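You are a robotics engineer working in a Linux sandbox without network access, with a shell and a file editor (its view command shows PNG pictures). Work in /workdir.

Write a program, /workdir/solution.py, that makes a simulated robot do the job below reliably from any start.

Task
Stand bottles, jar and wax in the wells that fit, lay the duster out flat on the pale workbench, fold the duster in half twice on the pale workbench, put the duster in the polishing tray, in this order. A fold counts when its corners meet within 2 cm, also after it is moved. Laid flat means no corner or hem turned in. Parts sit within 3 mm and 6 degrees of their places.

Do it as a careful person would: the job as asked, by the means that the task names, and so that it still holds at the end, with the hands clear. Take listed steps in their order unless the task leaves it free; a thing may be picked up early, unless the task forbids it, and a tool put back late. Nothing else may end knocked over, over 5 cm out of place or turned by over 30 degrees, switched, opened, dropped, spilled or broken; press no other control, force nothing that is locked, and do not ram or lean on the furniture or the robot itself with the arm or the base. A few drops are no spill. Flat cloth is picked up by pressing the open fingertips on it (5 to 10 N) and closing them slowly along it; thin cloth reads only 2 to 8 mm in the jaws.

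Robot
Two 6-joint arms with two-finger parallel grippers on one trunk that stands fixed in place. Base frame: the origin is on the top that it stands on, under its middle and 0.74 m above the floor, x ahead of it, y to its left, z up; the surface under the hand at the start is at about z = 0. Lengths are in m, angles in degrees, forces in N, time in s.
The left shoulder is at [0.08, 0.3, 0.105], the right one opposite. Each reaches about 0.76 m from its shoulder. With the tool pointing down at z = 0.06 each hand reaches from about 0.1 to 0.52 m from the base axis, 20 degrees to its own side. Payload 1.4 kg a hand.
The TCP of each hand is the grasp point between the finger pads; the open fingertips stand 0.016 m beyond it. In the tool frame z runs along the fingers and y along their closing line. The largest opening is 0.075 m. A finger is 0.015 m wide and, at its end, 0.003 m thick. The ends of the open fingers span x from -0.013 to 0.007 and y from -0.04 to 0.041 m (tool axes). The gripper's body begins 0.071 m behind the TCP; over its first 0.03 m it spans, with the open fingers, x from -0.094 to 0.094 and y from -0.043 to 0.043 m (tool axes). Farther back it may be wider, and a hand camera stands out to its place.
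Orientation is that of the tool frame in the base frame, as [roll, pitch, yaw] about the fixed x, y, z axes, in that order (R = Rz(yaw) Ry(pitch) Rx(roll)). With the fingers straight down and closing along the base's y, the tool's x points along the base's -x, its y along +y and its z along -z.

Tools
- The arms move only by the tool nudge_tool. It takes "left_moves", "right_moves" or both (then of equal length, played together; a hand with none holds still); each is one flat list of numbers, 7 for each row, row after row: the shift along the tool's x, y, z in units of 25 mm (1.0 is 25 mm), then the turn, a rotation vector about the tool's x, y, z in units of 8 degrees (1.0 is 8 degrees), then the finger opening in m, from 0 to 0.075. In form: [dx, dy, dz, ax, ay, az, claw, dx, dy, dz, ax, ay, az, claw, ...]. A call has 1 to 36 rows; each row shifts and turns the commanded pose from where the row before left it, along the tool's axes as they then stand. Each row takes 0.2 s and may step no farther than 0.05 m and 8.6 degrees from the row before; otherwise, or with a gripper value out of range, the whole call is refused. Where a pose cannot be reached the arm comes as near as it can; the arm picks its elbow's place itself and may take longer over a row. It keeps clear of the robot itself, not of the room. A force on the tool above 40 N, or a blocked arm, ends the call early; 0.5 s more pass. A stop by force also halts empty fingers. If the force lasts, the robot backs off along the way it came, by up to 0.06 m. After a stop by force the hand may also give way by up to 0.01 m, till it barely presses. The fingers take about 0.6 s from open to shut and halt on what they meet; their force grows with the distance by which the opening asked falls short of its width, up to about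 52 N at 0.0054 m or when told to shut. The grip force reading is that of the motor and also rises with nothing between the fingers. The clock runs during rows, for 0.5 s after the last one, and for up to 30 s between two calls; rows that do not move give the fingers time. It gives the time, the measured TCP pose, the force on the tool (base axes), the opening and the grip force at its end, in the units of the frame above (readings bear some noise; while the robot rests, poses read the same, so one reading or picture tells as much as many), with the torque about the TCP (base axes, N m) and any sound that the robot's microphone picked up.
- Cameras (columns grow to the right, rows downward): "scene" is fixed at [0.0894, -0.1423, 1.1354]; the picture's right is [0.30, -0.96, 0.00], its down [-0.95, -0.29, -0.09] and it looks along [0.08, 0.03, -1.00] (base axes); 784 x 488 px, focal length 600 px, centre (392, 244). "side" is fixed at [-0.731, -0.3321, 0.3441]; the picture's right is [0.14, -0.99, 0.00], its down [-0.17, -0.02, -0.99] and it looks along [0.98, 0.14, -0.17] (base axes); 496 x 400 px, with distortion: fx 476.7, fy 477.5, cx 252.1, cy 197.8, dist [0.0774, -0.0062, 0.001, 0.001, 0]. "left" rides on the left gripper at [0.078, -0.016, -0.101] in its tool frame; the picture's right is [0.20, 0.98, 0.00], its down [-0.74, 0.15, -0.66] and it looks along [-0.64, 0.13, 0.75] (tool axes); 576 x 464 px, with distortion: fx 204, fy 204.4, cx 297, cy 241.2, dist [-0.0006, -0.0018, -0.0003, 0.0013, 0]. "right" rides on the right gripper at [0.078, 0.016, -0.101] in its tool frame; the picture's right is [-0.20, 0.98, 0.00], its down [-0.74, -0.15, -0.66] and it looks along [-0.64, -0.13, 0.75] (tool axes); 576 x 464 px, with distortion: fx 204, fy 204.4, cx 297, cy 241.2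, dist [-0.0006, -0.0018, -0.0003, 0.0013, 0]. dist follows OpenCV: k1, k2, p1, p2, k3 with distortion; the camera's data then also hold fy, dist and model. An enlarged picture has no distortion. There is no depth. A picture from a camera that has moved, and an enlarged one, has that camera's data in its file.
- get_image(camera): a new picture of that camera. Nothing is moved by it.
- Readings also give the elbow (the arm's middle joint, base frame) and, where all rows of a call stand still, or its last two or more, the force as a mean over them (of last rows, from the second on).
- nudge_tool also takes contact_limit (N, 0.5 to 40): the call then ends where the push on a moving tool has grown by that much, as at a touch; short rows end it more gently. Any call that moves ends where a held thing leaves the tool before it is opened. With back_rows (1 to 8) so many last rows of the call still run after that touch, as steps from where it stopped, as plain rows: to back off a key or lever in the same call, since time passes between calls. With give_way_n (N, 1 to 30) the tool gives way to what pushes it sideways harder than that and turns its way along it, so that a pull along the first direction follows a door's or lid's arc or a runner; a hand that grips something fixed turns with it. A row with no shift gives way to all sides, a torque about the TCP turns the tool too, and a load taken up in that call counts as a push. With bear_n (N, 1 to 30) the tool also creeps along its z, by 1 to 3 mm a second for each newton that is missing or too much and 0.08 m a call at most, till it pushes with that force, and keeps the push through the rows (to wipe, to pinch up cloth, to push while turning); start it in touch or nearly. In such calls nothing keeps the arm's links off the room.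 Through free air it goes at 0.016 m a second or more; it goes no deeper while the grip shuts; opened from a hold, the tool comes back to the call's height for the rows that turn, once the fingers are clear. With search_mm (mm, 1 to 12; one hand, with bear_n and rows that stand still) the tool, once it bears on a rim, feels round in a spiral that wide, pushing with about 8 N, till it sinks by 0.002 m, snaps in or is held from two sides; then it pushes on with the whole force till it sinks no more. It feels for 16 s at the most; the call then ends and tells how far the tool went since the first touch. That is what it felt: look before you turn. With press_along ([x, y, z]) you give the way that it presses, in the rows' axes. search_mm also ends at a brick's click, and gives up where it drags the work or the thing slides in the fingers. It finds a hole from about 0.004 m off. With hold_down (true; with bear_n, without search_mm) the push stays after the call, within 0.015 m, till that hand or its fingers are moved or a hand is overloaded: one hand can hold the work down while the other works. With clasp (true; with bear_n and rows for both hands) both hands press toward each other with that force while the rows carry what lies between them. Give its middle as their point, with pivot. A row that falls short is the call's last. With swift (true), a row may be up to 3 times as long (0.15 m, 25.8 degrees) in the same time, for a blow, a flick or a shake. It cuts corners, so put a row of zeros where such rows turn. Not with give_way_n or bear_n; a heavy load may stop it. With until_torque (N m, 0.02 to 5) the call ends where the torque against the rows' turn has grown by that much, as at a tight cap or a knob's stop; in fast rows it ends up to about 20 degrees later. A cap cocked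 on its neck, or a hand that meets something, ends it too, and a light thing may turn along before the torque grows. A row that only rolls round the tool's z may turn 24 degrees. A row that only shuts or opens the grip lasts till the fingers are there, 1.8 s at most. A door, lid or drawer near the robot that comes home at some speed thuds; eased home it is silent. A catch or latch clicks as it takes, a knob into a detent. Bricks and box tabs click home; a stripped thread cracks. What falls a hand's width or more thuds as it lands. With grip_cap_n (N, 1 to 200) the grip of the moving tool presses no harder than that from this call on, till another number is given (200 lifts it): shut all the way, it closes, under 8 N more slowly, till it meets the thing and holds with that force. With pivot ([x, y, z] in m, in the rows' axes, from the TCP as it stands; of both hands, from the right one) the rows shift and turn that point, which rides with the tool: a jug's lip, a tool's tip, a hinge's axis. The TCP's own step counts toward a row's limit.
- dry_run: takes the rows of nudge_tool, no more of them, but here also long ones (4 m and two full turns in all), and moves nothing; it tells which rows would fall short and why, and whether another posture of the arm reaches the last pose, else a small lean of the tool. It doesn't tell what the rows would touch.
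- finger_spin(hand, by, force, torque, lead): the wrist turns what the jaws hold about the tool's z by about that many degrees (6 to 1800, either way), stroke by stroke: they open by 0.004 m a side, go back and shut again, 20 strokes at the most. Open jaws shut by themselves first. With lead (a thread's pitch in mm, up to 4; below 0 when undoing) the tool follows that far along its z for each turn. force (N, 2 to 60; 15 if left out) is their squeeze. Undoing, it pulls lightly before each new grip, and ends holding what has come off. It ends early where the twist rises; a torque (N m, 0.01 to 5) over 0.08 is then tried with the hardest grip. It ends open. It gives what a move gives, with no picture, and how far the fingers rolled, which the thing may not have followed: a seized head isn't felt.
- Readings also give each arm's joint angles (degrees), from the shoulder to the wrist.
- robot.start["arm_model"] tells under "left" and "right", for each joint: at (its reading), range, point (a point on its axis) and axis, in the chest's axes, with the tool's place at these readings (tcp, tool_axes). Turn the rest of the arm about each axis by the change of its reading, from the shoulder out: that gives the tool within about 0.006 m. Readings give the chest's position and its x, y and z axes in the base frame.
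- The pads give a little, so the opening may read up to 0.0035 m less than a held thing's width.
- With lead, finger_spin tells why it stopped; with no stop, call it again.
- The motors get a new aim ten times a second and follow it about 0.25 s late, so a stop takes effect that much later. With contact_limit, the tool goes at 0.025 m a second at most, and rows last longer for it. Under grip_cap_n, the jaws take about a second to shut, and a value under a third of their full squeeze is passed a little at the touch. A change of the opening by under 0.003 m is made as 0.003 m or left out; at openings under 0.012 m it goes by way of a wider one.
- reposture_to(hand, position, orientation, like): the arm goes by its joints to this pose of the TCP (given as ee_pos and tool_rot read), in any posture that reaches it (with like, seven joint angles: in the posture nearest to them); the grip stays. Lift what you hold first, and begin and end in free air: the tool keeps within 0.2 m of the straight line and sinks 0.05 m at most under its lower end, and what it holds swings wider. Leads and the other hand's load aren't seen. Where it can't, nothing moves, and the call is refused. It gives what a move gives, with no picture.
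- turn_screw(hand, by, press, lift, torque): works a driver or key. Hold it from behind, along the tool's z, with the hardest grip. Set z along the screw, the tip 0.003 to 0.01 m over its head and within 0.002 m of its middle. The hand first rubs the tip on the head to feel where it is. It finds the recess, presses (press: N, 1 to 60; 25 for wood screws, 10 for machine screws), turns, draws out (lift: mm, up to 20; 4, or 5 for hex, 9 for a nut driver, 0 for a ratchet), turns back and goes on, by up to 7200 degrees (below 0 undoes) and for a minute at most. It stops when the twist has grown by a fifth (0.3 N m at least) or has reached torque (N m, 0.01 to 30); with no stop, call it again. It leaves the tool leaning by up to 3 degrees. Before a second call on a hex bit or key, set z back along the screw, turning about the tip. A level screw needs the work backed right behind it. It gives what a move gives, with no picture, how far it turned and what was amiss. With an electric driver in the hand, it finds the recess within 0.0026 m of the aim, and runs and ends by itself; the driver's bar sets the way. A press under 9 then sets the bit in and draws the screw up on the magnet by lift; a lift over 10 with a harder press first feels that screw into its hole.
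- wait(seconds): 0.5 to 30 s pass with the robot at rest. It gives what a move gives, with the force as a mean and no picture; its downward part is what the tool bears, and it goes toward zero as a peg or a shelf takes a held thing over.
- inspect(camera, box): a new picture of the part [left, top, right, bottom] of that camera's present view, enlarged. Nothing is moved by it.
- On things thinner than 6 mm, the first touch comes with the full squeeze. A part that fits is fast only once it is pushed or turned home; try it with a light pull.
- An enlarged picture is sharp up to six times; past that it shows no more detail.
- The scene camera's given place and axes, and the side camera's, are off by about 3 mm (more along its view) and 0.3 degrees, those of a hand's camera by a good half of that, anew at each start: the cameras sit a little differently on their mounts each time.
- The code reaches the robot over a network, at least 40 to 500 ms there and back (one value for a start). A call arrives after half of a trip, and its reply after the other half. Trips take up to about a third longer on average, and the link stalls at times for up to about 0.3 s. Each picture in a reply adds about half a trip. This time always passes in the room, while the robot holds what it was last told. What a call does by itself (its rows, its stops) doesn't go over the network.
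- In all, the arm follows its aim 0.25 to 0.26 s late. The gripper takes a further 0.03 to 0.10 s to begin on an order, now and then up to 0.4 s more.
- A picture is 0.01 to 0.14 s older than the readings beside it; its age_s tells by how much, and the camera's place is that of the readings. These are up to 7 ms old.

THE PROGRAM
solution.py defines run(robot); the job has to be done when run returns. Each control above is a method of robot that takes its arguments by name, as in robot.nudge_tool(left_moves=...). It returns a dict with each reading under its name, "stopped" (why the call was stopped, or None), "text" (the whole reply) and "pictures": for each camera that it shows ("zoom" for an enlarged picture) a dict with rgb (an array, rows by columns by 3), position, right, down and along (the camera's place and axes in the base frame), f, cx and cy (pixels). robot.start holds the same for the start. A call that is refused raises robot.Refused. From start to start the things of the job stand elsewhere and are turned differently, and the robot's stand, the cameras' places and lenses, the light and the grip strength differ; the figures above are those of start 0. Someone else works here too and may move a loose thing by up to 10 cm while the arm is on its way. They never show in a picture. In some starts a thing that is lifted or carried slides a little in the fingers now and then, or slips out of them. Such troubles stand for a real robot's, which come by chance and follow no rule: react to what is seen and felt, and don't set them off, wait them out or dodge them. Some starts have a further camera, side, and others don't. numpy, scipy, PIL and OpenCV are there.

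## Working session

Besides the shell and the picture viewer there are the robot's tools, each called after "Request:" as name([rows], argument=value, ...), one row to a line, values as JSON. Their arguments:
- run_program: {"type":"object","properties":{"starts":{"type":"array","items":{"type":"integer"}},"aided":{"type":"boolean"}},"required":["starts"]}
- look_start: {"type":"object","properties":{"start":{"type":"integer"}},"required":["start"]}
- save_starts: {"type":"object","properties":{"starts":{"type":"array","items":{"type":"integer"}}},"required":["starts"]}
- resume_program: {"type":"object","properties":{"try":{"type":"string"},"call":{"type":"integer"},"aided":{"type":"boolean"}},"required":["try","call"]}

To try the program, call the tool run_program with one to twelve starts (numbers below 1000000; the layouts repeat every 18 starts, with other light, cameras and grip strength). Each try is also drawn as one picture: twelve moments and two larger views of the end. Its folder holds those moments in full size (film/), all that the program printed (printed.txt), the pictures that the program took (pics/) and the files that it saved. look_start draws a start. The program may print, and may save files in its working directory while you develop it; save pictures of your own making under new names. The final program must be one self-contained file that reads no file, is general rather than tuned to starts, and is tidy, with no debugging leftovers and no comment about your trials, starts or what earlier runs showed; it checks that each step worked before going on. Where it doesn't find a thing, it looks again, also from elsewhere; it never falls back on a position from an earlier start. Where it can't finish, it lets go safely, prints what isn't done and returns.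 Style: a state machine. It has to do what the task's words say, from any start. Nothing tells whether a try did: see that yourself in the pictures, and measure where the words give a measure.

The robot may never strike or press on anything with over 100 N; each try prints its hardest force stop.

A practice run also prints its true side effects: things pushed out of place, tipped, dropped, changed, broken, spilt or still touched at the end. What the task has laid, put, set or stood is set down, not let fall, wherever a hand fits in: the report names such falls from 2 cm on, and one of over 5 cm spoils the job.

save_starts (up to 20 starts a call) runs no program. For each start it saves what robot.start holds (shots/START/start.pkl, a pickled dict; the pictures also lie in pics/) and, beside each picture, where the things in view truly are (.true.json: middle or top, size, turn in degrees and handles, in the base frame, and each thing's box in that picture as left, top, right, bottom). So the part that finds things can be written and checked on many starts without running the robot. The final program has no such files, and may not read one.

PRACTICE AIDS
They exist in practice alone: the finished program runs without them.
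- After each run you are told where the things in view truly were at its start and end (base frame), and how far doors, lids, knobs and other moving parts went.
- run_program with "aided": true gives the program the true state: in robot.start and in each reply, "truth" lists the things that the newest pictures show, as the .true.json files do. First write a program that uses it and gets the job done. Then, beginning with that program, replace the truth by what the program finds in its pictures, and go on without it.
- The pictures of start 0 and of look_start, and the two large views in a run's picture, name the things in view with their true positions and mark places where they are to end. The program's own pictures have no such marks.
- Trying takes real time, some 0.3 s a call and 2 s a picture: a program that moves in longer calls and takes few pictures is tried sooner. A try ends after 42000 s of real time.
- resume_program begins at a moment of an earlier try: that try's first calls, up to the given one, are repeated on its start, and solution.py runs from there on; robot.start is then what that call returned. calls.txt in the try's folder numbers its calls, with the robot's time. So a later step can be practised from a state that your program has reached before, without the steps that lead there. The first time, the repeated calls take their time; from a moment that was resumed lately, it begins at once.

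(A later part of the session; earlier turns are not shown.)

View /workdir/view/m.png

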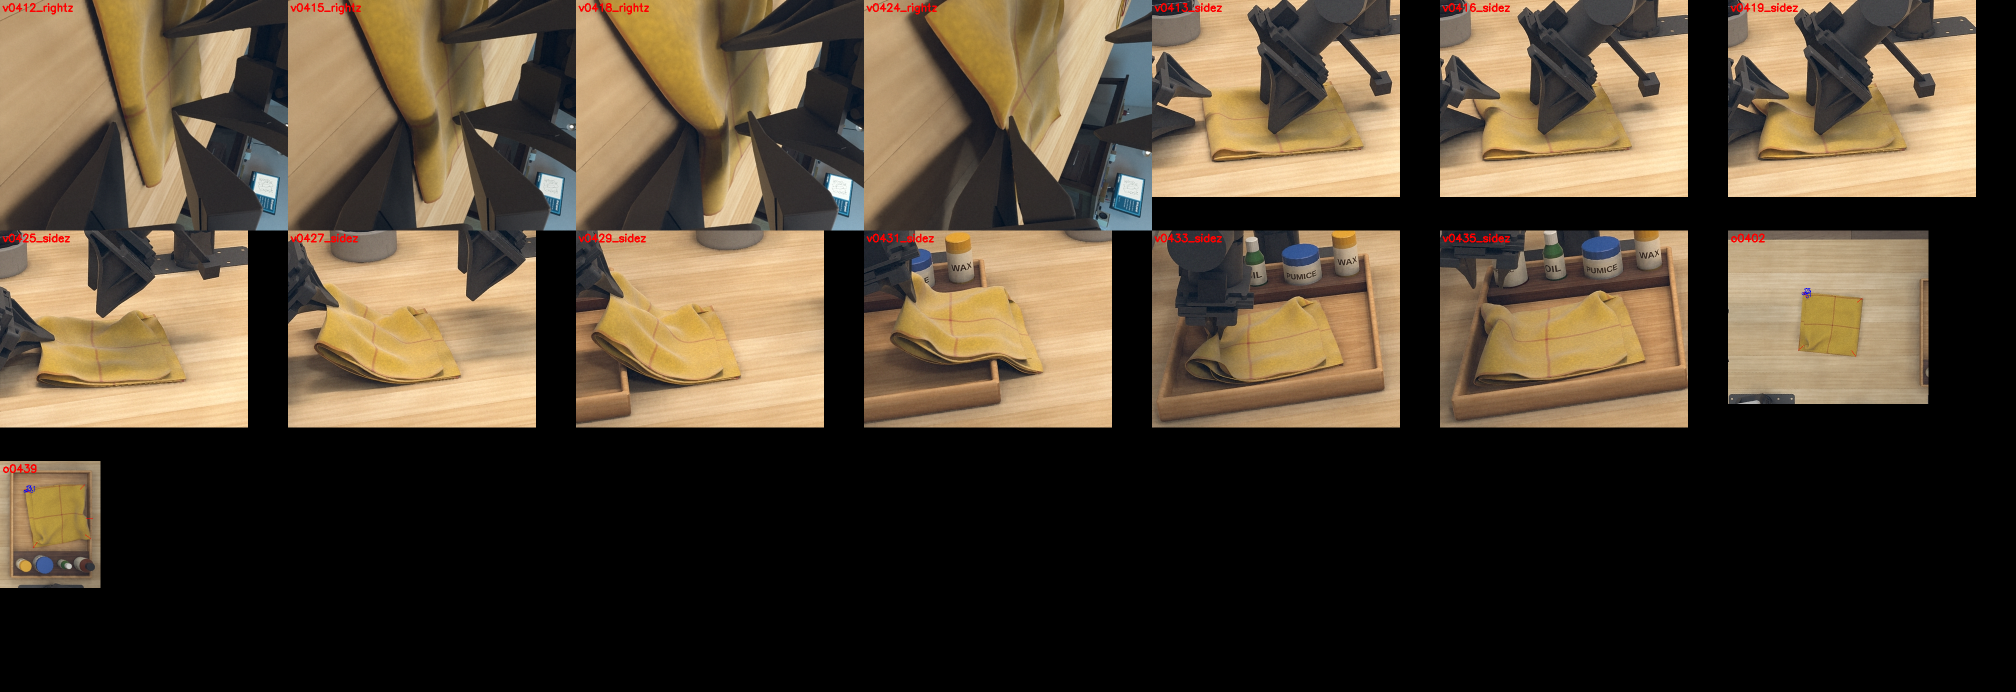

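```bash
cd /workdir; cp -r parts parts_old14; sed -n '/def spatula/,$p' parts/85_fold.py
```

```text
    def spatula(self, end, place, depth, z, width=SCOOP_WIDTH):
        """The tilted pose whose lower fingertip lies at a height, so deep in the strip from a place on its end."""
        R = upright(end.yaw) @ rot_x(-SCOOP_TILT * self.side)
        return vec(place + depth * end.inward, z) + np.sign(R[2, 1]) * R[:, 1] * width / 2 - R @ FINGERTIP, R

    def find_mouth(self, end):
        arm = self.far
        self.room.travel(arm, arm.joints_for(*self.spatula(end, end.outer + 0.01 * end.along, -0.035, 0.035)), SCOOP_WIDTH)
        return end.tunnel(hand_close_up(self.rig, arm, [vec(end.outer - inset * end.along, z) for inset in (-0.012, 0.1) for z in (-0.018, 0.034)]))

    def scoop(self, end):
        """Slip a finger under a ridge, smooth that again, slide the finger out to the open corner, and take both layers there."""
        arm, ridge = self.far, self.raise_ridge(end)
        mouth, corner, height = self.find_mouth(end)
        if height < 0.007:
            self.smooth_ridge(ridge)
            self.unpin(ridge)
            raise Setback("the corner's two layers did not stand up")
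        pose = functools.partial(self.spatula, end, mouth)
        arm.follow([pose(-0.02, 0.012), pose(-0.014, 0.003)], step=0.012)
        arm.settle(*pose(-0.014, 0.003))
        arm.follow([pose(SCOOP_DEPTH, 0.003)], step=0.006)
        self.smooth_ridge(ridge)
        pose = functools.partial(self.spatula, end, corner + ((end.outer - corner) @ end.along - SCOOP_INSET - 0.006) * end.along)
        arm.follow([pose(SCOOP_DEPTH, 0.006)], step=0.004)
        self.mark("in")
        widths = vec(np.arange(SCOOP_WIDTH - 0.005, 0.0125, -0.005), 0, 0, 0)
        arm.play([arm.joints_for(*pose(SCOOP_DEPTH, 0.006 + 0.15 * (SCOOP_WIDTH - w), w)) for w in widths], widths)
        arm.hold(rows=2, grip_cap_n=40)
        self.unpin(ridge)
        arm.follow([pose(SCOOP_DEPTH, 0.022, 0)], step=0.01, grip_cap_n=200)
        self.mark("shut")
        arm.holding = arm.reading("width") > TWO_LAYERS
        if not arm.holding:
            arm.follow([pose(SCOOP_DEPTH, 0.008, 0)])
            arm.follow([pose(-0.02, 0.008, 0.02)], step=0.008, width=0.02)
            raise Setback("the fingers did not get both layers")

    def mark(self, tag):
        pass

    def abreast(self, x, span, stations):
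        """The poses of both hands, one behind the other along x, for stations (y, z, opening)."""
        return grant(self.room, [[Wish(arm, vec(x + arm.side * self.side * span / 2, self.side * y, z), upright(0), width)
                                  for arm in self.rig.arms] for y, z, width in stations])

    def release(self, course, width):
        """Open the fingers while moving on, so that the held edge drops ahead."""
        arms = self.rig.arms
        paths = lines(arms, course, 0.006, 7.5)
        self.rig.play(arms, paths, np.minimum(0.013 + 0.01 * np.arange(len(paths[0])), width))
        for arm in arms:
            arm.holding = False

    def holding_end(self, grips, stations):
        """The poses of both hands for stations of the held end of the strip.

        A grip is how far from the open corner a hand holds the cloth, along the end and into the strip. A station
        is the place of that corner, the end's heading, the slope down which the cloth runs, the opening, and the hands' rolls.
        """
        def wish(arm, corner, yaw, slope, width, rolls):
            inset, depth = grips[arm]
            run = vec(np.cos(np.radians(slope)) * self.side * toward(yaw + 90), -np.sin(np.radians(slope)))
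            return Wish(arm, corner - vec(inset * toward(yaw), 0) + depth * run, upright(yaw) @ rot_x(self.side * rolls[arm is self.far]),
                        width, STEADY if arm is self.far else ROLLING)

        return grant(self.room, [[wish(arm, *station) for arm in self.rig.arms] for station in stations])

    def lying_corner(self, expected, inward, views):
        """A corner of the strip that opens toward a heading, the heading of the strip's end there, and the outline that shows it.

        A view is an arm, for its hand camera, or None for the scene camera.
        """
        low, high = expected - [0.1, 0.13], expected + [0.08, 0.13]
        for arm in views:
            cam = hand_picture(self.rig, arm) if arm else self.rig.close_up("scene", self.rig.scene, patch(low, high))
            outline = outline_in(self.room, cam, low, high)
            for tip in outline.tips() if outline else ():
                if dist(tip.place, expected) < 0.05 and abs(wrap(tip.inward - inward)) < 25:
                    flanks = [outline.rim[(tip.index + way * np.arange(5, 55)) % len(outline.rim)] for way in (1, -1)]
                    edge = min(flanks, key=lambda flank: flank[:, 0].std())
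                    return tip.place, wrap(heading(np.linalg.svd(edge - edge.mean(0))[2][1]), 180), outline
        return expected, 0.0, None

    def take_end(self, end):
        """Take the strip's end by both corners; gives that end as it then lies, and where on it the hands hold."""
        self.scoop(end)
        self.come_over(self.hem_pinch(self.near, end, end.inner + HEM_INSET * end.along))
        inner, _, outline = self.lying_corner(end.inner, end.yaw + 45 * self.side, (self.near, None))
        if outline is None:
            raise Setback("the strip's closed corner is not to be seen")
        depth = SCOOP_DEPTH + 0.002
        end = End(outline, self.side, [inner, self.far.tip()[:2] + SCOOP_INSET * end.along - depth * end.inward])
        hem = self.hem_pinch(self.near, end, inner + HEM_INSET * end.along)
        self.grip_hem(hem)
        return end, {self.far: (SCOOP_INSET, depth), self.near: ((end.outer - hem.end) @ end.along + 0.003, HEM_DEPTH)}

    def fold_strip(self, outline):
        """The second fold: draw one end of the strip up toward the tray, and lay it back on the other end."""
        hands, arms, side = self.hands, self.rig.arms, self.side
        end, grips = self.take_end(End(outline, side))
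        (x, y), top = end.outer, -0.19 * side
        lift = self.holding_end(grips, [(vec(x, y + (top - y) * share, z), end.yaw * (1 - share), slope, 0, rolls) for share, z, slope, rolls in (
            (0.02, 0.04, 15, (0, -55)), (0.2, 0.08, 30, (10, -45)), (0.5, 0.13, 40, (20, -35)), (0.8, 0.165, 50, (30, -20)), (1, 0.18, 55, (40, -10)))])
        hands.run(arms, lines(arms, lift + lift[-1:] * 2, 0.015, 7.5))
        self.mark("raised")
        corner, yaw, _ = self.lying_corner(vec(x, top + 0.26 * side), -135 * side, (None, self.far))
        ahead = side * toward(yaw + 90)
        lay = [(0.004 - z, z, 90, 0) for z in (0.176, 0.135, 0.095, 0.058)] + [(-0.008, 0.027, 150, 0), (0, 0.012, 180, 0)]
        leave = [(0.011, 0.012, 180, 0.019), (0.045, 0.01, 180, 0.019), (0.06, 0.055, 180, 0.019)]
        course = self.holding_end(grips, [(vec(corner + run * ahead, z), yaw, slope, width, (45, 0)) for run, z, slope, width in lay + leave])
        hands.run(arms, lines(arms, course[:-3], 0.011, 7.5))
        self.release(course[-3:], 0.019)

    def loading_place(self, sheet):
        """Where the tray stands to take the packet, and the x of the middle of its free floor there."""
        yaw = self.room.tray.yaw + wrap(90 - self.room.tray.yaw, 180)
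        offset = (rot_z(yaw)[:2, :2] @ FREE_FLOOR)[0]
        return vec(0.3 - 0.6 * offset, sheet.ends(vec(0, self.side))[0][1] - 0.155 * self.side, yaw), 0.3 + 0.4 * offset

    def misplacement(self, sheet):
        """The way from where the packet lies to where both hands best reach its fold and the tray can come alongside."""
        return vec(self.loading_place(sheet)[1] - sheet.middle[0], self.side * FOLD_EDGE_Y - sheet.ends(vec(0, self.side))[0][1])

    def push(self, spot, yaw, way):
        """Slide the folded duster under the fingertips of one hand."""
        pinch = next(self.hands.pinches(self.near, spot, yaw, OPEN, way), None)
        if pinch is None:
            raise Setback("the folded duster is out of reach")
        self.hands.push([pinch])

    def draw_into_tray(self, outline):
        """Take the packet by its fold, draw it over the rim, and lay it on the tray's floor."""
        fold = End(outline, self.side)
        pinches = [self.hem_pinch(self.near, fold, fold.outer - 0.021 * fold.along),
                   self.hem_pinch(self.far, fold, fold.inner + 0.021 * fold.along)]
        (x, y), span = (pinches[0].end + pinches[1].end) / 2 * [1, self.side], dist(pinches[0].end, pinches[1].end) + 0.002
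        goal_x, end = self.room.tray.to_base(vec(FREE_FLOOR, 0))[:2] * [1, self.side] - [0, 0.068]
        lift = self.abreast(x, span, [(y + 0.003, 0.03, 0), (y + 0.01, 0.06, 0)])
        draw = [(stop, 0.065, 0) for stop in np.linspace(y - 0.03, end + 0.03, 5)] + [(end + 0.008, 0.04, 0), (end, 0.024, 0)]
        course = self.abreast(goal_x, span, draw + [(end - 0.01, 0.034, 0.026), (end - 0.02, 0.05, 0.026), (end - 0.02, 0.09, 0.026)])
        for pinch in pinches:
            self.come_over(pinch)
            self.grip_hem(pinch)
        self.hands.run(self.rig.arms, lines(self.rig.arms, lift + course[:-3], 0.015, 7.5))
        self.release(course[-3:], 0.026)
```

```bash
cd /workdir; wc -l parts/*.py; cat dev/f12.py
```

```text
   162 parts/10_base.py
   275 parts/20_arm.py
   322 parts/30_tray.py
   246 parts/40_room.py
   123 parts/50_slide.py
   176 parts/55_wells.py
   191 parts/60_cloth.py
   187 parts/70_hands.py
   174 parts/80_spread.py
   336 parts/85_fold.py
   162 parts/90_job.py
  2354 total
from f7 import *
def view(F,tag,hand=True):
    arm=F.far
    if hand: G.rec.inspect(camera=arm.name,box=[170,90,430,330])
    log('   ',tag,[float(a.reading('width')) for a in F.rig.arms],mm(arm.tip()),mm(corners()),gaps())
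    F.rig.close_up('side',G.side['side'],np.array([vec(arm.tip()[:2]+[a,b],z) for a in(-.11,.11) for b in(-.04,.2) for z in(0,.08)]))
def face_grip(F,o,W=0.04,D=0.024):
    arm=F.far; end=End(o,F.side); mid=o.edge_from((end.inner+end.outer)/2,end.inward)
    pinches=[Pinch(F.near,mid+0.075*end.inward,end.yaw-90*F.side,lean,OPEN) for lean in np.linspace(0,RIDGE_LEAN,5)]
    pin=pinches[-1]; F.hands.come_down([pin]); F.pin([(pin,OPEN)]*6)
    pose=functools.partial(F.spatula,end,mid,width=W)
    F.room.travel(arm,arm.joints_for(*pose(-0.035,0.035)),W)
    arm.follow([pose(-0.02,0.012),pose(-0.014,0.003)],step=0.012); arm.settle(*pose(-0.014,0.003)); view(F,'before')
    down=(pose(0,0)[1].T@-UP).tolist()
    arm.play([arm.joints_for(*pose(d,0.002)) for d in vec([-0.014]*5,np.linspace(-0.014,0.008,6))],bear_n=3,press_along=down); view(F,'half')
    z=arm.tip()[2]-0.5*W*np.sin(np.radians(60)); z=(arm.aimed()[0]-pose(0.008,0)[0])[2]
    arm.play([arm.joints_for(*pose(d,z)) for d in np.linspace(0.008,D,6)],bear_n=3,press_along=down); view(F,'in')
    widths=vec(np.arange(W-0.006,0.0125,-0.006),0,0,0)
    arm.play([arm.joints_for(*pose(D,0.004+0.15*(W-w),width=w)) for w in widths],widths); arm.hold(rows=2,grip_cap_n=40); F.unpin(pin)
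    arm.follow([pose(D,0.022,width=0)],step=0.01,grip_cap_n=200); view(F,'shut'); arm.holding=True
    return end,mid
def drag(F,end,mid):
    arm=F.far; s=F.side; gx,gy=F.room.tray.to_base(vec(FREE_FLOOR,0))[:2]*[1,s]; y0=mid[1]*s; stop=gy-0.075
    st=[(mid[0],y0,0.045,-55,end.yaw,0),(gx,-0.08,0.065,-45,0,0),(gx,gy+0.12,0.075,-35,0,0),(gx,gy+0.03,0.07,-15,0,0),(gx,stop+0.03,0.055,0,0,0),(gx,stop+0.008,0.035,10,0,0),(gx,stop,0.02,10,0,0),(gx,stop-0.008,0.026,10,0,0.026),(gx,stop-0.018,0.045,10,0,0.026),(gx,stop-0.018,0.09,10,0,0.026)]
    c=grant(F.room,[[Wish(arm,vec(x,y*s,z),upright(yaw)@rot_x(s*roll),w,(2,6,10))] for x,y,z,roll,yaw,w in st]); log([ang(k[0][1]) for k in c])
    for a,b,tag in((0,2,'lifted'),(2,3,'rim'),(3,4,'over'),(4,7,'laid')):
        F.hands.run([arm],lines([arm],c[a:b],0.015,7.5)); view(F,tag,False)
    paths=lines([arm],c[7:],0.006,7.5); arm.play(paths[0],np.minimum(0.013+0.01*np.arange(len(paths[0])),0.026)); arm.holding=False; view(F,'released',False)
```

```bash
cd /workdir; cat parts/85_fold.py
```

```text
# ------------------------------------------- folding the duster and putting it away

HALF, HEM_DEPTH, HEM_STEP, TWO_LAYERS = SIDE / 2, 0.032, 0.002, 0.0015
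STRIP_X, STRIP_END, FOLD_EDGE_Y = 0.215, 0.37, 0.01
SCOOP_TILT, SCOOP_WIDTH, SCOOP_DEPTH, HEM_INSET = 60, 0.029, 0.021, 0.013
RIDGE_DEPTH, RIDGE_LEAN, SCOOP_INSET, JAMMED = 0.067, 44, 0.006, 0.005
ROLLING, STEADY, FREE, FIXED = (3, 4, 14), (2, 6, 4), (10, 10, 10), (0.01, 0.01, 0.01)


def is_flat(outline):
    return outline.share > 0.92 and Sheet(outline).fits(SIDE, SIDE, 0.012, 0.012, 0.009)


def is_strip(outline):
    return Sheet(outline).fits(SIDE, HALF, 0.012, 0.009, 0.01)


def is_packet(outline):
    return Sheet(outline).fits(HALF, HALF, 0.016, 0.012, 0.012)


class End:
    """The side of the folded duster that lies toward the tray: its corners, and the ways along it and into the cloth."""

    def __init__(self, outline, side, corners=None):
        corners = Sheet(outline).corners if corners is None else np.array(corners)
        self.inner, self.outer = sorted(corners[np.argsort(side * corners[:, 1])[:2]], key=lambda corner: corner[0])
        self.outline, self.along = outline, unit(self.outer - self.inner)
        self.yaw = heading(self.along)
        self.inward = side * toward(self.yaw + 90)

    def tunnel(self, cam):
        """What a hand picture shows of a tunnel near the outer corner: the place of its mouth, that corner, and its height."""
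        insets, heights = np.arange(-0.012, 0.1, 0.0005), np.arange(-0.018, 0.034, 0.0005)
        feet = self.outer - insets[:, None] * self.along
        wall = np.dstack(np.broadcast_arrays(feet[:, :1], feet[:, 1:], heights))
        yellow = tints(sample(cam["rgb"], project(cam, wall)), 0.8)[2]
        wood, weave = np.median(yellow[:, :8]), np.median(yellow[insets > 0.06, -30:])
        cloth = (yellow - np.minimum.accumulate(yellow, 1) > (weave - wood) / 2) & (yellow > wood - 0.03)
        span = np.flatnonzero(cloth[:, heights < 0.02].any(1))
        if len(span) < 100:
            return self.outer, self.outer, 0.0
        edge = ndimage.uniform_filter1d(ndimage.median_filter(heights[cloth[span].argmax(1)], 7), 11)
        sides = np.array([np.minimum.accumulate(edge), np.minimum.accumulate(edge[::-1])[::-1]])
        clear = edge - sides.max(0)
        k = int(np.median(np.flatnonzero(clear >= 0.6 * clear.max())))
        level, places = sides[:, k].mean(), feet[span[[k, 0]]]
        return *(places + (level - 0.001) * (places - cam["position"][:2]) / (cam["position"][2] - level)), clear.max()


class Wish:
    """Where a hand's fingertips are to be, and the tool axes liked there.

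    Give tells how readily the hand turns away from these: about the vertical, the closing line and the tool's x.
    """

    def __init__(self, arm, place, R, width=0.0, give=ROLLING):
        self.arm, self.place, self.R, self.width, self.give = arm, place, R, width, np.array(give, float)

    def pitched(self, angle):
        """The turns that swing the fingertips outward by about that angle."""
        turn = self.R.T @ vec(toward(self.arm.bearing(self.place) - 90), 0) * angle
        return vec(0, turn[1], turn[0]) / self.give * (self.give > 1)

    def pose(self, turns):
        a, b, c = turns * self.give
        R = rot_z(a) @ self.R @ rot_y(b) @ rot_x(c)
        return self.place - R @ FINGERTIP, R


def grant(room, stations):
    """For each station's wishes, the nearest poses that the arms can take side by side."""
    def lacks(wishes, turns):
        parts, balls = [], []
        for wish, own in zip(wishes, turns.reshape(-1, 3)):
            q = wish.arm.joints_for(*wish.pose(own))
            gap = room.clearance(wish.arm, q, wish.width, touching=True, others=False)
            parts += [6 - np.minimum(q - JOINT_LOW, JOINT_HIGH - q), 7 - 1000 * gap]
            balls.append(wish.arm.spheres(q, wish.width))
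        return np.maximum(vec(*parts, 32 - 1000 * ball_gap(*balls) if len(balls) == 2 else 0), 0)

    def best(wishes, firsts):
        fits = [least_squares(lambda x: vec(x - 5, 3 * lacks(wishes, x - 5)), first + 5, max_nfev=60, xtol=1e-4, ftol=1e-3)
                for first in firsts]
        return min(fits, key=lambda fit: fit.cost).x - 5

    course, turns, random = [], None, np.random.default_rng(0)
    for wishes in stations:
        if turns is not None:
            turns = best(wishes, [turns])
        if turns is None or lacks(wishes, turns).max() > 1:
            turns = best(wishes, [vec(*(wish.pitched(angle) for wish in wishes)) + random.normal(0, 1, 3 * len(wishes))
                                  for angle in range(0, 81, 8)])
        if lacks(wishes, turns).max() > 3:
            raise Setback(f"the hands cannot get to {np.round(wishes[0].place, 2)}")
        course.append([wish.pose(own) for wish, own in zip(wishes, turns.reshape(-1, 3))])
    return course


class Folder:
    """Folds the duster by lifting it along the line of the fold and laying it down, and draws it into the tray."""

    def __init__(self, hands):
        self.hands, self.room, self.rig = hands, hands.room, hands.rig
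        self.side = self.room.open_side
        self.near, self.far = self.rig.arms[::self.side]
        self.ridges = itertools.cycle(((0.014, 0.053), (0.016, 0.05), (0.012, 0.051)))

    def fold_sheet(self, outline):
        """The first fold: it leaves a strip that lies across the robot's front with its open edge away."""
        hands, arms = self.hands, self.rig.arms
        right, left = Sheet(outline).ends(vec(0, 1))
        along = unit(left - right)
        spots = outline.on_check_line(left - 0.015 * along, -along), outline.on_check_line(right + 0.015 * along, along)
        turn, span = heading(spots[0] - spots[1]) - 90, dist(*spots) + 0.004
        pinches = hands.together(*(hands.pinches(arm, spot, turn - 90 * arm.side, PINCH) for arm, spot in zip(arms, spots)))
        if pinches is None:
            raise Setback("the middles of the duster's sides are out of reach")
        hands.take(pinches)
        hands.carry(arms, [bar(np.mean(spots, 0), 0.19, span, (-90, 90), turn)], 0.02)
        stations = (0.29, 0.19), (0.3, 0.16), (0.12, 0.07), (0.05, 0.025), (0, 0.008)
        hands.carry(arms, [bar(vec(STRIP_X + x, 0.025 * self.side), z, span, (-90, 90)) for x, z in stations])
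        hands.let_go(arms, 0.02)

    def come_over(self, pinch):
        """Bring a hand over its spot, from the side if the other already holds the cloth and has to tilt away."""
        arm, other = pinch.arm, self.rig.other(pinch.arm)
        approach, neighbour = [(0, 0.065)], []
        if other.holding:
            place = vec(other.tip()[:2], 0.02)
            aside = grant(self.room, [[Wish(other, place, other.aimed()[1]),
                                       Wish(arm, vec(pinch.spot, 0.012), pinch.R, pinch.width, FIXED)]])[0][0]
            other.follow([aside], step=0.015)
            other.settle(*aside)
            approach, neighbour = [(0, 0.05), (0.03, 0.07), (0.08, 0.09)], [Wish(other, place, aside[1], give=FIXED)]
        wishes = [Wish(arm, vec(pinch.spot + [0, arm.side * y], z), pinch.R, pinch.width, FREE) for y, z in approach]
        first, *rest = [poses[0] for poses in grant(self.room, [[wish, *neighbour] for wish in wishes])[::-1]]
        self.room.travel(arm, arm.joints_for(*first), pinch.width)
        if rest and arm.follow(rest, step=0.015):
            raise Setback(f"the {arm.name} hand met something on its way")

    def hem_pinch(self, arm, end, place):
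        """The upright pinch that has one finger on the bench and one on the cloth, and gathers the edge toward that."""
        width = HEM_DEPTH + 0.009
        spot = end.outline.edge_from(place, end.inward) + (HEM_DEPTH - width / 2) * end.inward
        for lean in sorted(range(-12, 13, 3), key=abs):
            pinch = Pinch(arm, spot, end.yaw, lean, width, end.inward * width / 2, HEM_STEP)
            if slack(arm.joints_for(*pinch.pose(0.022))) > 3:
                return pinch
        raise Setback(f"the {arm.name} hand cannot stand upright on the duster")

    def grip_hem(self, pinch):
        arm = pinch.arm
        if arm.follow([pinch.pose(0.02)], step=0.015):
            raise Setback("the fingers met something on their way down")
        arm.settle(*pinch.pose(0.02))
        arm.follow([pinch.pose(0.009)], step=0.008)
        self.hands.stroke([pinch], closing(pinch.width, pace=0.0031, dwell=2), 8)
        self.hands.clamp([pinch], 0.014)
        if arm.reading("width") > JAMMED:
            self.hands.undo([pinch])
            raise Setback("the hem rolled up in the fingers")

    def raise_ridge(self, end):
        """Stroke the open edge inward so that both layers stand up in a ridge, and hold that, leaning away from the end."""
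        inset, width = next(self.ridges)
        spot = end.outline.edge_from(end.outer + RIDGE_DEPTH * end.inward, -end.along) - (inset + OPEN / 2) * end.along
        pinches = [Pinch(self.near, spot, end.yaw - 90 * self.side, lean, OPEN, -OPEN / 2 * end.along) for lean in np.linspace(0, RIDGE_LEAN, 9)]
        self.hands.come_down(pinches[:1])
        self.hands.stroke(pinches[:1], closing(OPEN, width, 0.0033, 2), 8)
        self.pin([(pinch, width) for pinch in pinches])
        return pinches[-1]

    def pin(self, steps):
        """Keep bearing on the cloth while a hand goes through these pinches and openings, and afterwards."""
        (pinches, widths), arm = zip(*steps, *steps[-1:] * 2), steps[0][0].arm
        (p, R), rock = arm.aimed(), 0.004 * np.sin(np.radians([pinch.lean for pinch in pinches]))
        heights = (p + R @ FINGERTIP)[2] + rock - rock[0]
        path = [arm.joints_for(*pinch.pose(z, 1 - width / OPEN)) for pinch, z, width in zip(pinches, heights, widths)]
        arm.play(path, widths, bear_n=6, press_along=downward(pinches), hold_down=True)
        arm.holding = True

    def smooth_ridge(self, pinch):
        self.pin([(pinch, width) for width in np.linspace(pinch.arm.width, OPEN, 8)])

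    def unpin(self, pinch):
        pinch.arm.follow([pinch.pose(z) for z in (0.03, 0.08)], step=0.015)
        pinch.arm.holding = False

    def spatula(self, end, place, depth, z, width=SCOOP_WIDTH):
        """The tilted pose whose lower fingertip lies at a height, so deep in the strip from a place on its end."""
        R = upright(end.yaw) @ rot_x(-SCOOP_TILT * self.side)
        return vec(place + depth * end.inward, z) + np.sign(R[2, 1]) * R[:, 1] * width / 2 - R @ FINGERTIP, R

    def find_mouth(self, end):
        arm = self.far
        self.room.travel(arm, arm.joints_for(*self.spatula(end, end.outer + 0.01 * end.along, -0.035, 0.035)), SCOOP_WIDTH)
        return end.tunnel(hand_close_up(self.rig, arm, [vec(end.outer - inset * end.along, z) for inset in (-0.012, 0.1) for z in (-0.018, 0.034)]))

    def scoop(self, end):
        """Slip a finger under a ridge, smooth that again, slide the finger out to the open corner, and take both layers there."""
        arm, ridge = self.far, self.raise_ridge(end)
        mouth, corner, height = self.find_mouth(end)
        if height < 0.007:
            self.smooth_ridge(ridge)
            self.unpin(ridge)
            raise Setback("the corner's two layers did not stand up")
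        pose = functools.partial(self.spatula, end, mouth)
        arm.follow([pose(-0.02, 0.012), pose(-0.014, 0.003)], step=0.012)
        arm.settle(*pose(-0.014, 0.003))
        arm.follow([pose(SCOOP_DEPTH, 0.003)], step=0.006)
        self.smooth_ridge(ridge)
        pose = functools.partial(self.spatula, end, corner + ((end.outer - corner) @ end.along - SCOOP_INSET - 0.006) * end.along)
        arm.follow([pose(SCOOP_DEPTH, 0.006)], step=0.004)
        self.mark("in")
        widths = vec(np.arange(SCOOP_WIDTH - 0.005, 0.0125, -0.005), 0, 0, 0)
        arm.play([arm.joints_for(*pose(SCOOP_DEPTH, 0.006 + 0.15 * (SCOOP_WIDTH - w), w)) for w in widths], widths)
        arm.hold(rows=2, grip_cap_n=40)
        self.unpin(ridge)
        arm.follow([pose(SCOOP_DEPTH, 0.022, 0)], step=0.01, grip_cap_n=200)
        self.mark("shut")
        arm.holding = arm.reading("width") > TWO_LAYERS
        if not arm.holding:
            arm.follow([pose(SCOOP_DEPTH, 0.008, 0)])
            arm.follow([pose(-0.02, 0.008, 0.02)], step=0.008, width=0.02)
            raise Setback("the fingers did not get both layers")

    def mark(self, tag):
        pass

    def abreast(self, x, span, stations):
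        """The poses of both hands, one behind the other along x, for stations (y, z, opening)."""
        return grant(self.room, [[Wish(arm, vec(x + arm.side * self.side * span / 2, self.side * y, z), upright(0), width)
                                  for arm in self.rig.arms] for y, z, width in stations])

    def release(self, course, width):
        """Open the fingers while moving on, so that the held edge drops ahead."""
        arms = self.rig.arms
        paths = lines(arms, course, 0.006, 7.5)
        self.rig.play(arms, paths, np.minimum(0.013 + 0.01 * np.arange(len(paths[0])), width))
        for arm in arms:
            arm.holding = False

    def holding_end(self, grips, stations):
        """The poses of both hands for stations of the held end of the strip.

        A grip is how far from the open corner a hand holds the cloth, along the end and into the strip. A station
        is the place of that corner, the end's heading, the slope down which the cloth runs, the opening, and the hands' rolls.
        """
        def wish(arm, corner, yaw, slope, width, rolls):
            inset, depth = grips[arm]
            run = vec(np.cos(np.radians(slope)) * self.side * toward(yaw + 90), -np.sin(np.radians(slope)))
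            return Wish(arm, corner - vec(inset * toward(yaw), 0) + depth * run, upright(yaw) @ rot_x(self.side * rolls[arm is self.far]),
                        width, STEADY if arm is self.far else ROLLING)

        return grant(self.room, [[wish(arm, *station) for arm in self.rig.arms] for station in stations])

    def lying_corner(self, expected, inward, views):
        """A corner of the strip that opens toward a heading, the heading of the strip's end there, and the outline that shows it.

        A view is an arm, for its hand camera, or None for the scene camera.
        """
        low, high = expected - [0.1, 0.13], expected + [0.08, 0.13]
        for arm in views:
            cam = hand_picture(self.rig, arm) if arm else self.rig.close_up("scene", self.rig.scene, patch(low, high))
            outline = outline_in(self.room, cam, low, high)
            for tip in outline.tips() if outline else ():
                if dist(tip.place, expected) < 0.05 and abs(wrap(tip.inward - inward)) < 25:
                    flanks = [outline.rim[(tip.index + way * np.arange(5, 55)) % len(outline.rim)] for way in (1, -1)]
                    edge = min(flanks, key=lambda flank: flank[:, 0].std())
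                    return tip.place, wrap(heading(np.linalg.svd(edge - edge.mean(0))[2][1]), 180), outline
        return expected, 0.0, None

    def take_end(self, end):
        """Take the strip's end by both corners; gives that end as it then lies, and where on it the hands hold."""
        self.scoop(end)
        self.come_over(self.hem_pinch(self.near, end, end.inner + HEM_INSET * end.along))
        inner, _, outline = self.lying_corner(end.inner, end.yaw + 45 * self.side, (self.near, None))
        if outline is None:
            raise Setback("the strip's closed corner is not to be seen")
        depth = SCOOP_DEPTH + 0.002
        end = End(outline, self.side, [inner, self.far.tip()[:2] + SCOOP_INSET * end.along - depth * end.inward])
        hem = self.hem_pinch(self.near, end, inner + HEM_INSET * end.along)
        self.grip_hem(hem)
        return end, {self.far: (SCOOP_INSET, depth), self.near: ((end.outer - hem.end) @ end.along + 0.003, HEM_DEPTH)}

    def fold_strip(self, outline):
        """The second fold: draw one end of the strip up toward the tray, and lay it back on the other end."""
        hands, arms, side = self.hands, self.rig.arms, self.side
        end, grips = self.take_end(End(outline, side))
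        (x, y), top = end.outer, -0.19 * side
        lift = self.holding_end(grips, [(vec(x, y + (top - y) * share, z), end.yaw * (1 - share), slope, 0, rolls) for share, z, slope, rolls in (
            (0.02, 0.04, 15, (0, -55)), (0.2, 0.08, 30, (10, -45)), (0.5, 0.13, 40, (20, -35)), (0.8, 0.165, 50, (30, -20)), (1, 0.18, 55, (40, -10)))])
        hands.run(arms, lines(arms, lift + lift[-1:] * 2, 0.015, 7.5))
        self.mark("raised")
        corner, yaw, _ = self.lying_corner(vec(x, top + 0.26 * side), -135 * side, (None, self.far))
        ahead = side * toward(yaw + 90)
        lay = [(0.004 - z, z, 90, 0) for z in (0.176, 0.135, 0.095, 0.058)] + [(-0.008, 0.027, 150, 0), (0, 0.012, 180, 0)]
        leave = [(0.011, 0.012, 180, 0.019), (0.045, 0.01, 180, 0.019), (0.06, 0.055, 180, 0.019)]
        course = self.holding_end(grips, [(vec(corner + run * ahead, z), yaw, slope, width, (45, 0)) for run, z, slope, width in lay + leave])
        hands.run(arms, lines(arms, course[:-3], 0.011, 7.5))
        self.release(course[-3:], 0.019)

    def loading_place(self, sheet):
        """Where the tray stands to take the packet, and the x of the middle of its free floor there."""
        yaw = self.room.tray.yaw + wrap(90 - self.room.tray.yaw, 180)
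        offset = (rot_z(yaw)[:2, :2] @ FREE_FLOOR)[0]
        return vec(0.3 - 0.6 * offset, sheet.ends(vec(0, self.side))[0][1] - 0.155 * self.side, yaw), 0.3 + 0.4 * offset

    def misplacement(self, sheet):
        """The way from where the packet lies to where both hands best reach its fold and the tray can come alongside."""
        return vec(self.loading_place(sheet)[1] - sheet.middle[0], self.side * FOLD_EDGE_Y - sheet.ends(vec(0, self.side))[0][1])

    def push(self, spot, yaw, way):
        """Slide the folded duster under the fingertips of one hand."""
        pinch = next(self.hands.pinches(self.near, spot, yaw, OPEN, way), None)
        if pinch is None:
            raise Setback("the folded duster is out of reach")
        self.hands.push([pinch])

    def draw_into_tray(self, outline):
        """Take the packet by its fold, draw it over the rim, and lay it on the tray's floor."""
        fold = End(outline, self.side)
        pinches = [self.hem_pinch(self.near, fold, fold.outer - 0.021 * fold.along),
                   self.hem_pinch(self.far, fold, fold.inner + 0.021 * fold.along)]
        (x, y), span = (pinches[0].end + pinches[1].end) / 2 * [1, self.side], dist(pinches[0].end, pinches[1].end) + 0.002
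        goal_x, end = self.room.tray.to_base(vec(FREE_FLOOR, 0))[:2] * [1, self.side] - [0, 0.068]
        lift = self.abreast(x, span, [(y + 0.003, 0.03, 0), (y + 0.01, 0.06, 0)])
        draw = [(stop, 0.065, 0) for stop in np.linspace(y - 0.03, end + 0.03, 5)] + [(end + 0.008, 0.04, 0), (end, 0.024, 0)]
        course = self.abreast(goal_x, span, draw + [(end - 0.01, 0.034, 0.026), (end - 0.02, 0.05, 0.026), (end - 0.02, 0.09, 0.026)])
        for pinch in pinches:
            self.come_over(pinch)
            self.grip_hem(pinch)
        self.hands.run(self.rig.arms, lines(self.rig.arms, lift + course[:-3], 0.015, 7.5))
        self.release(course[-3:], 0.026)
```

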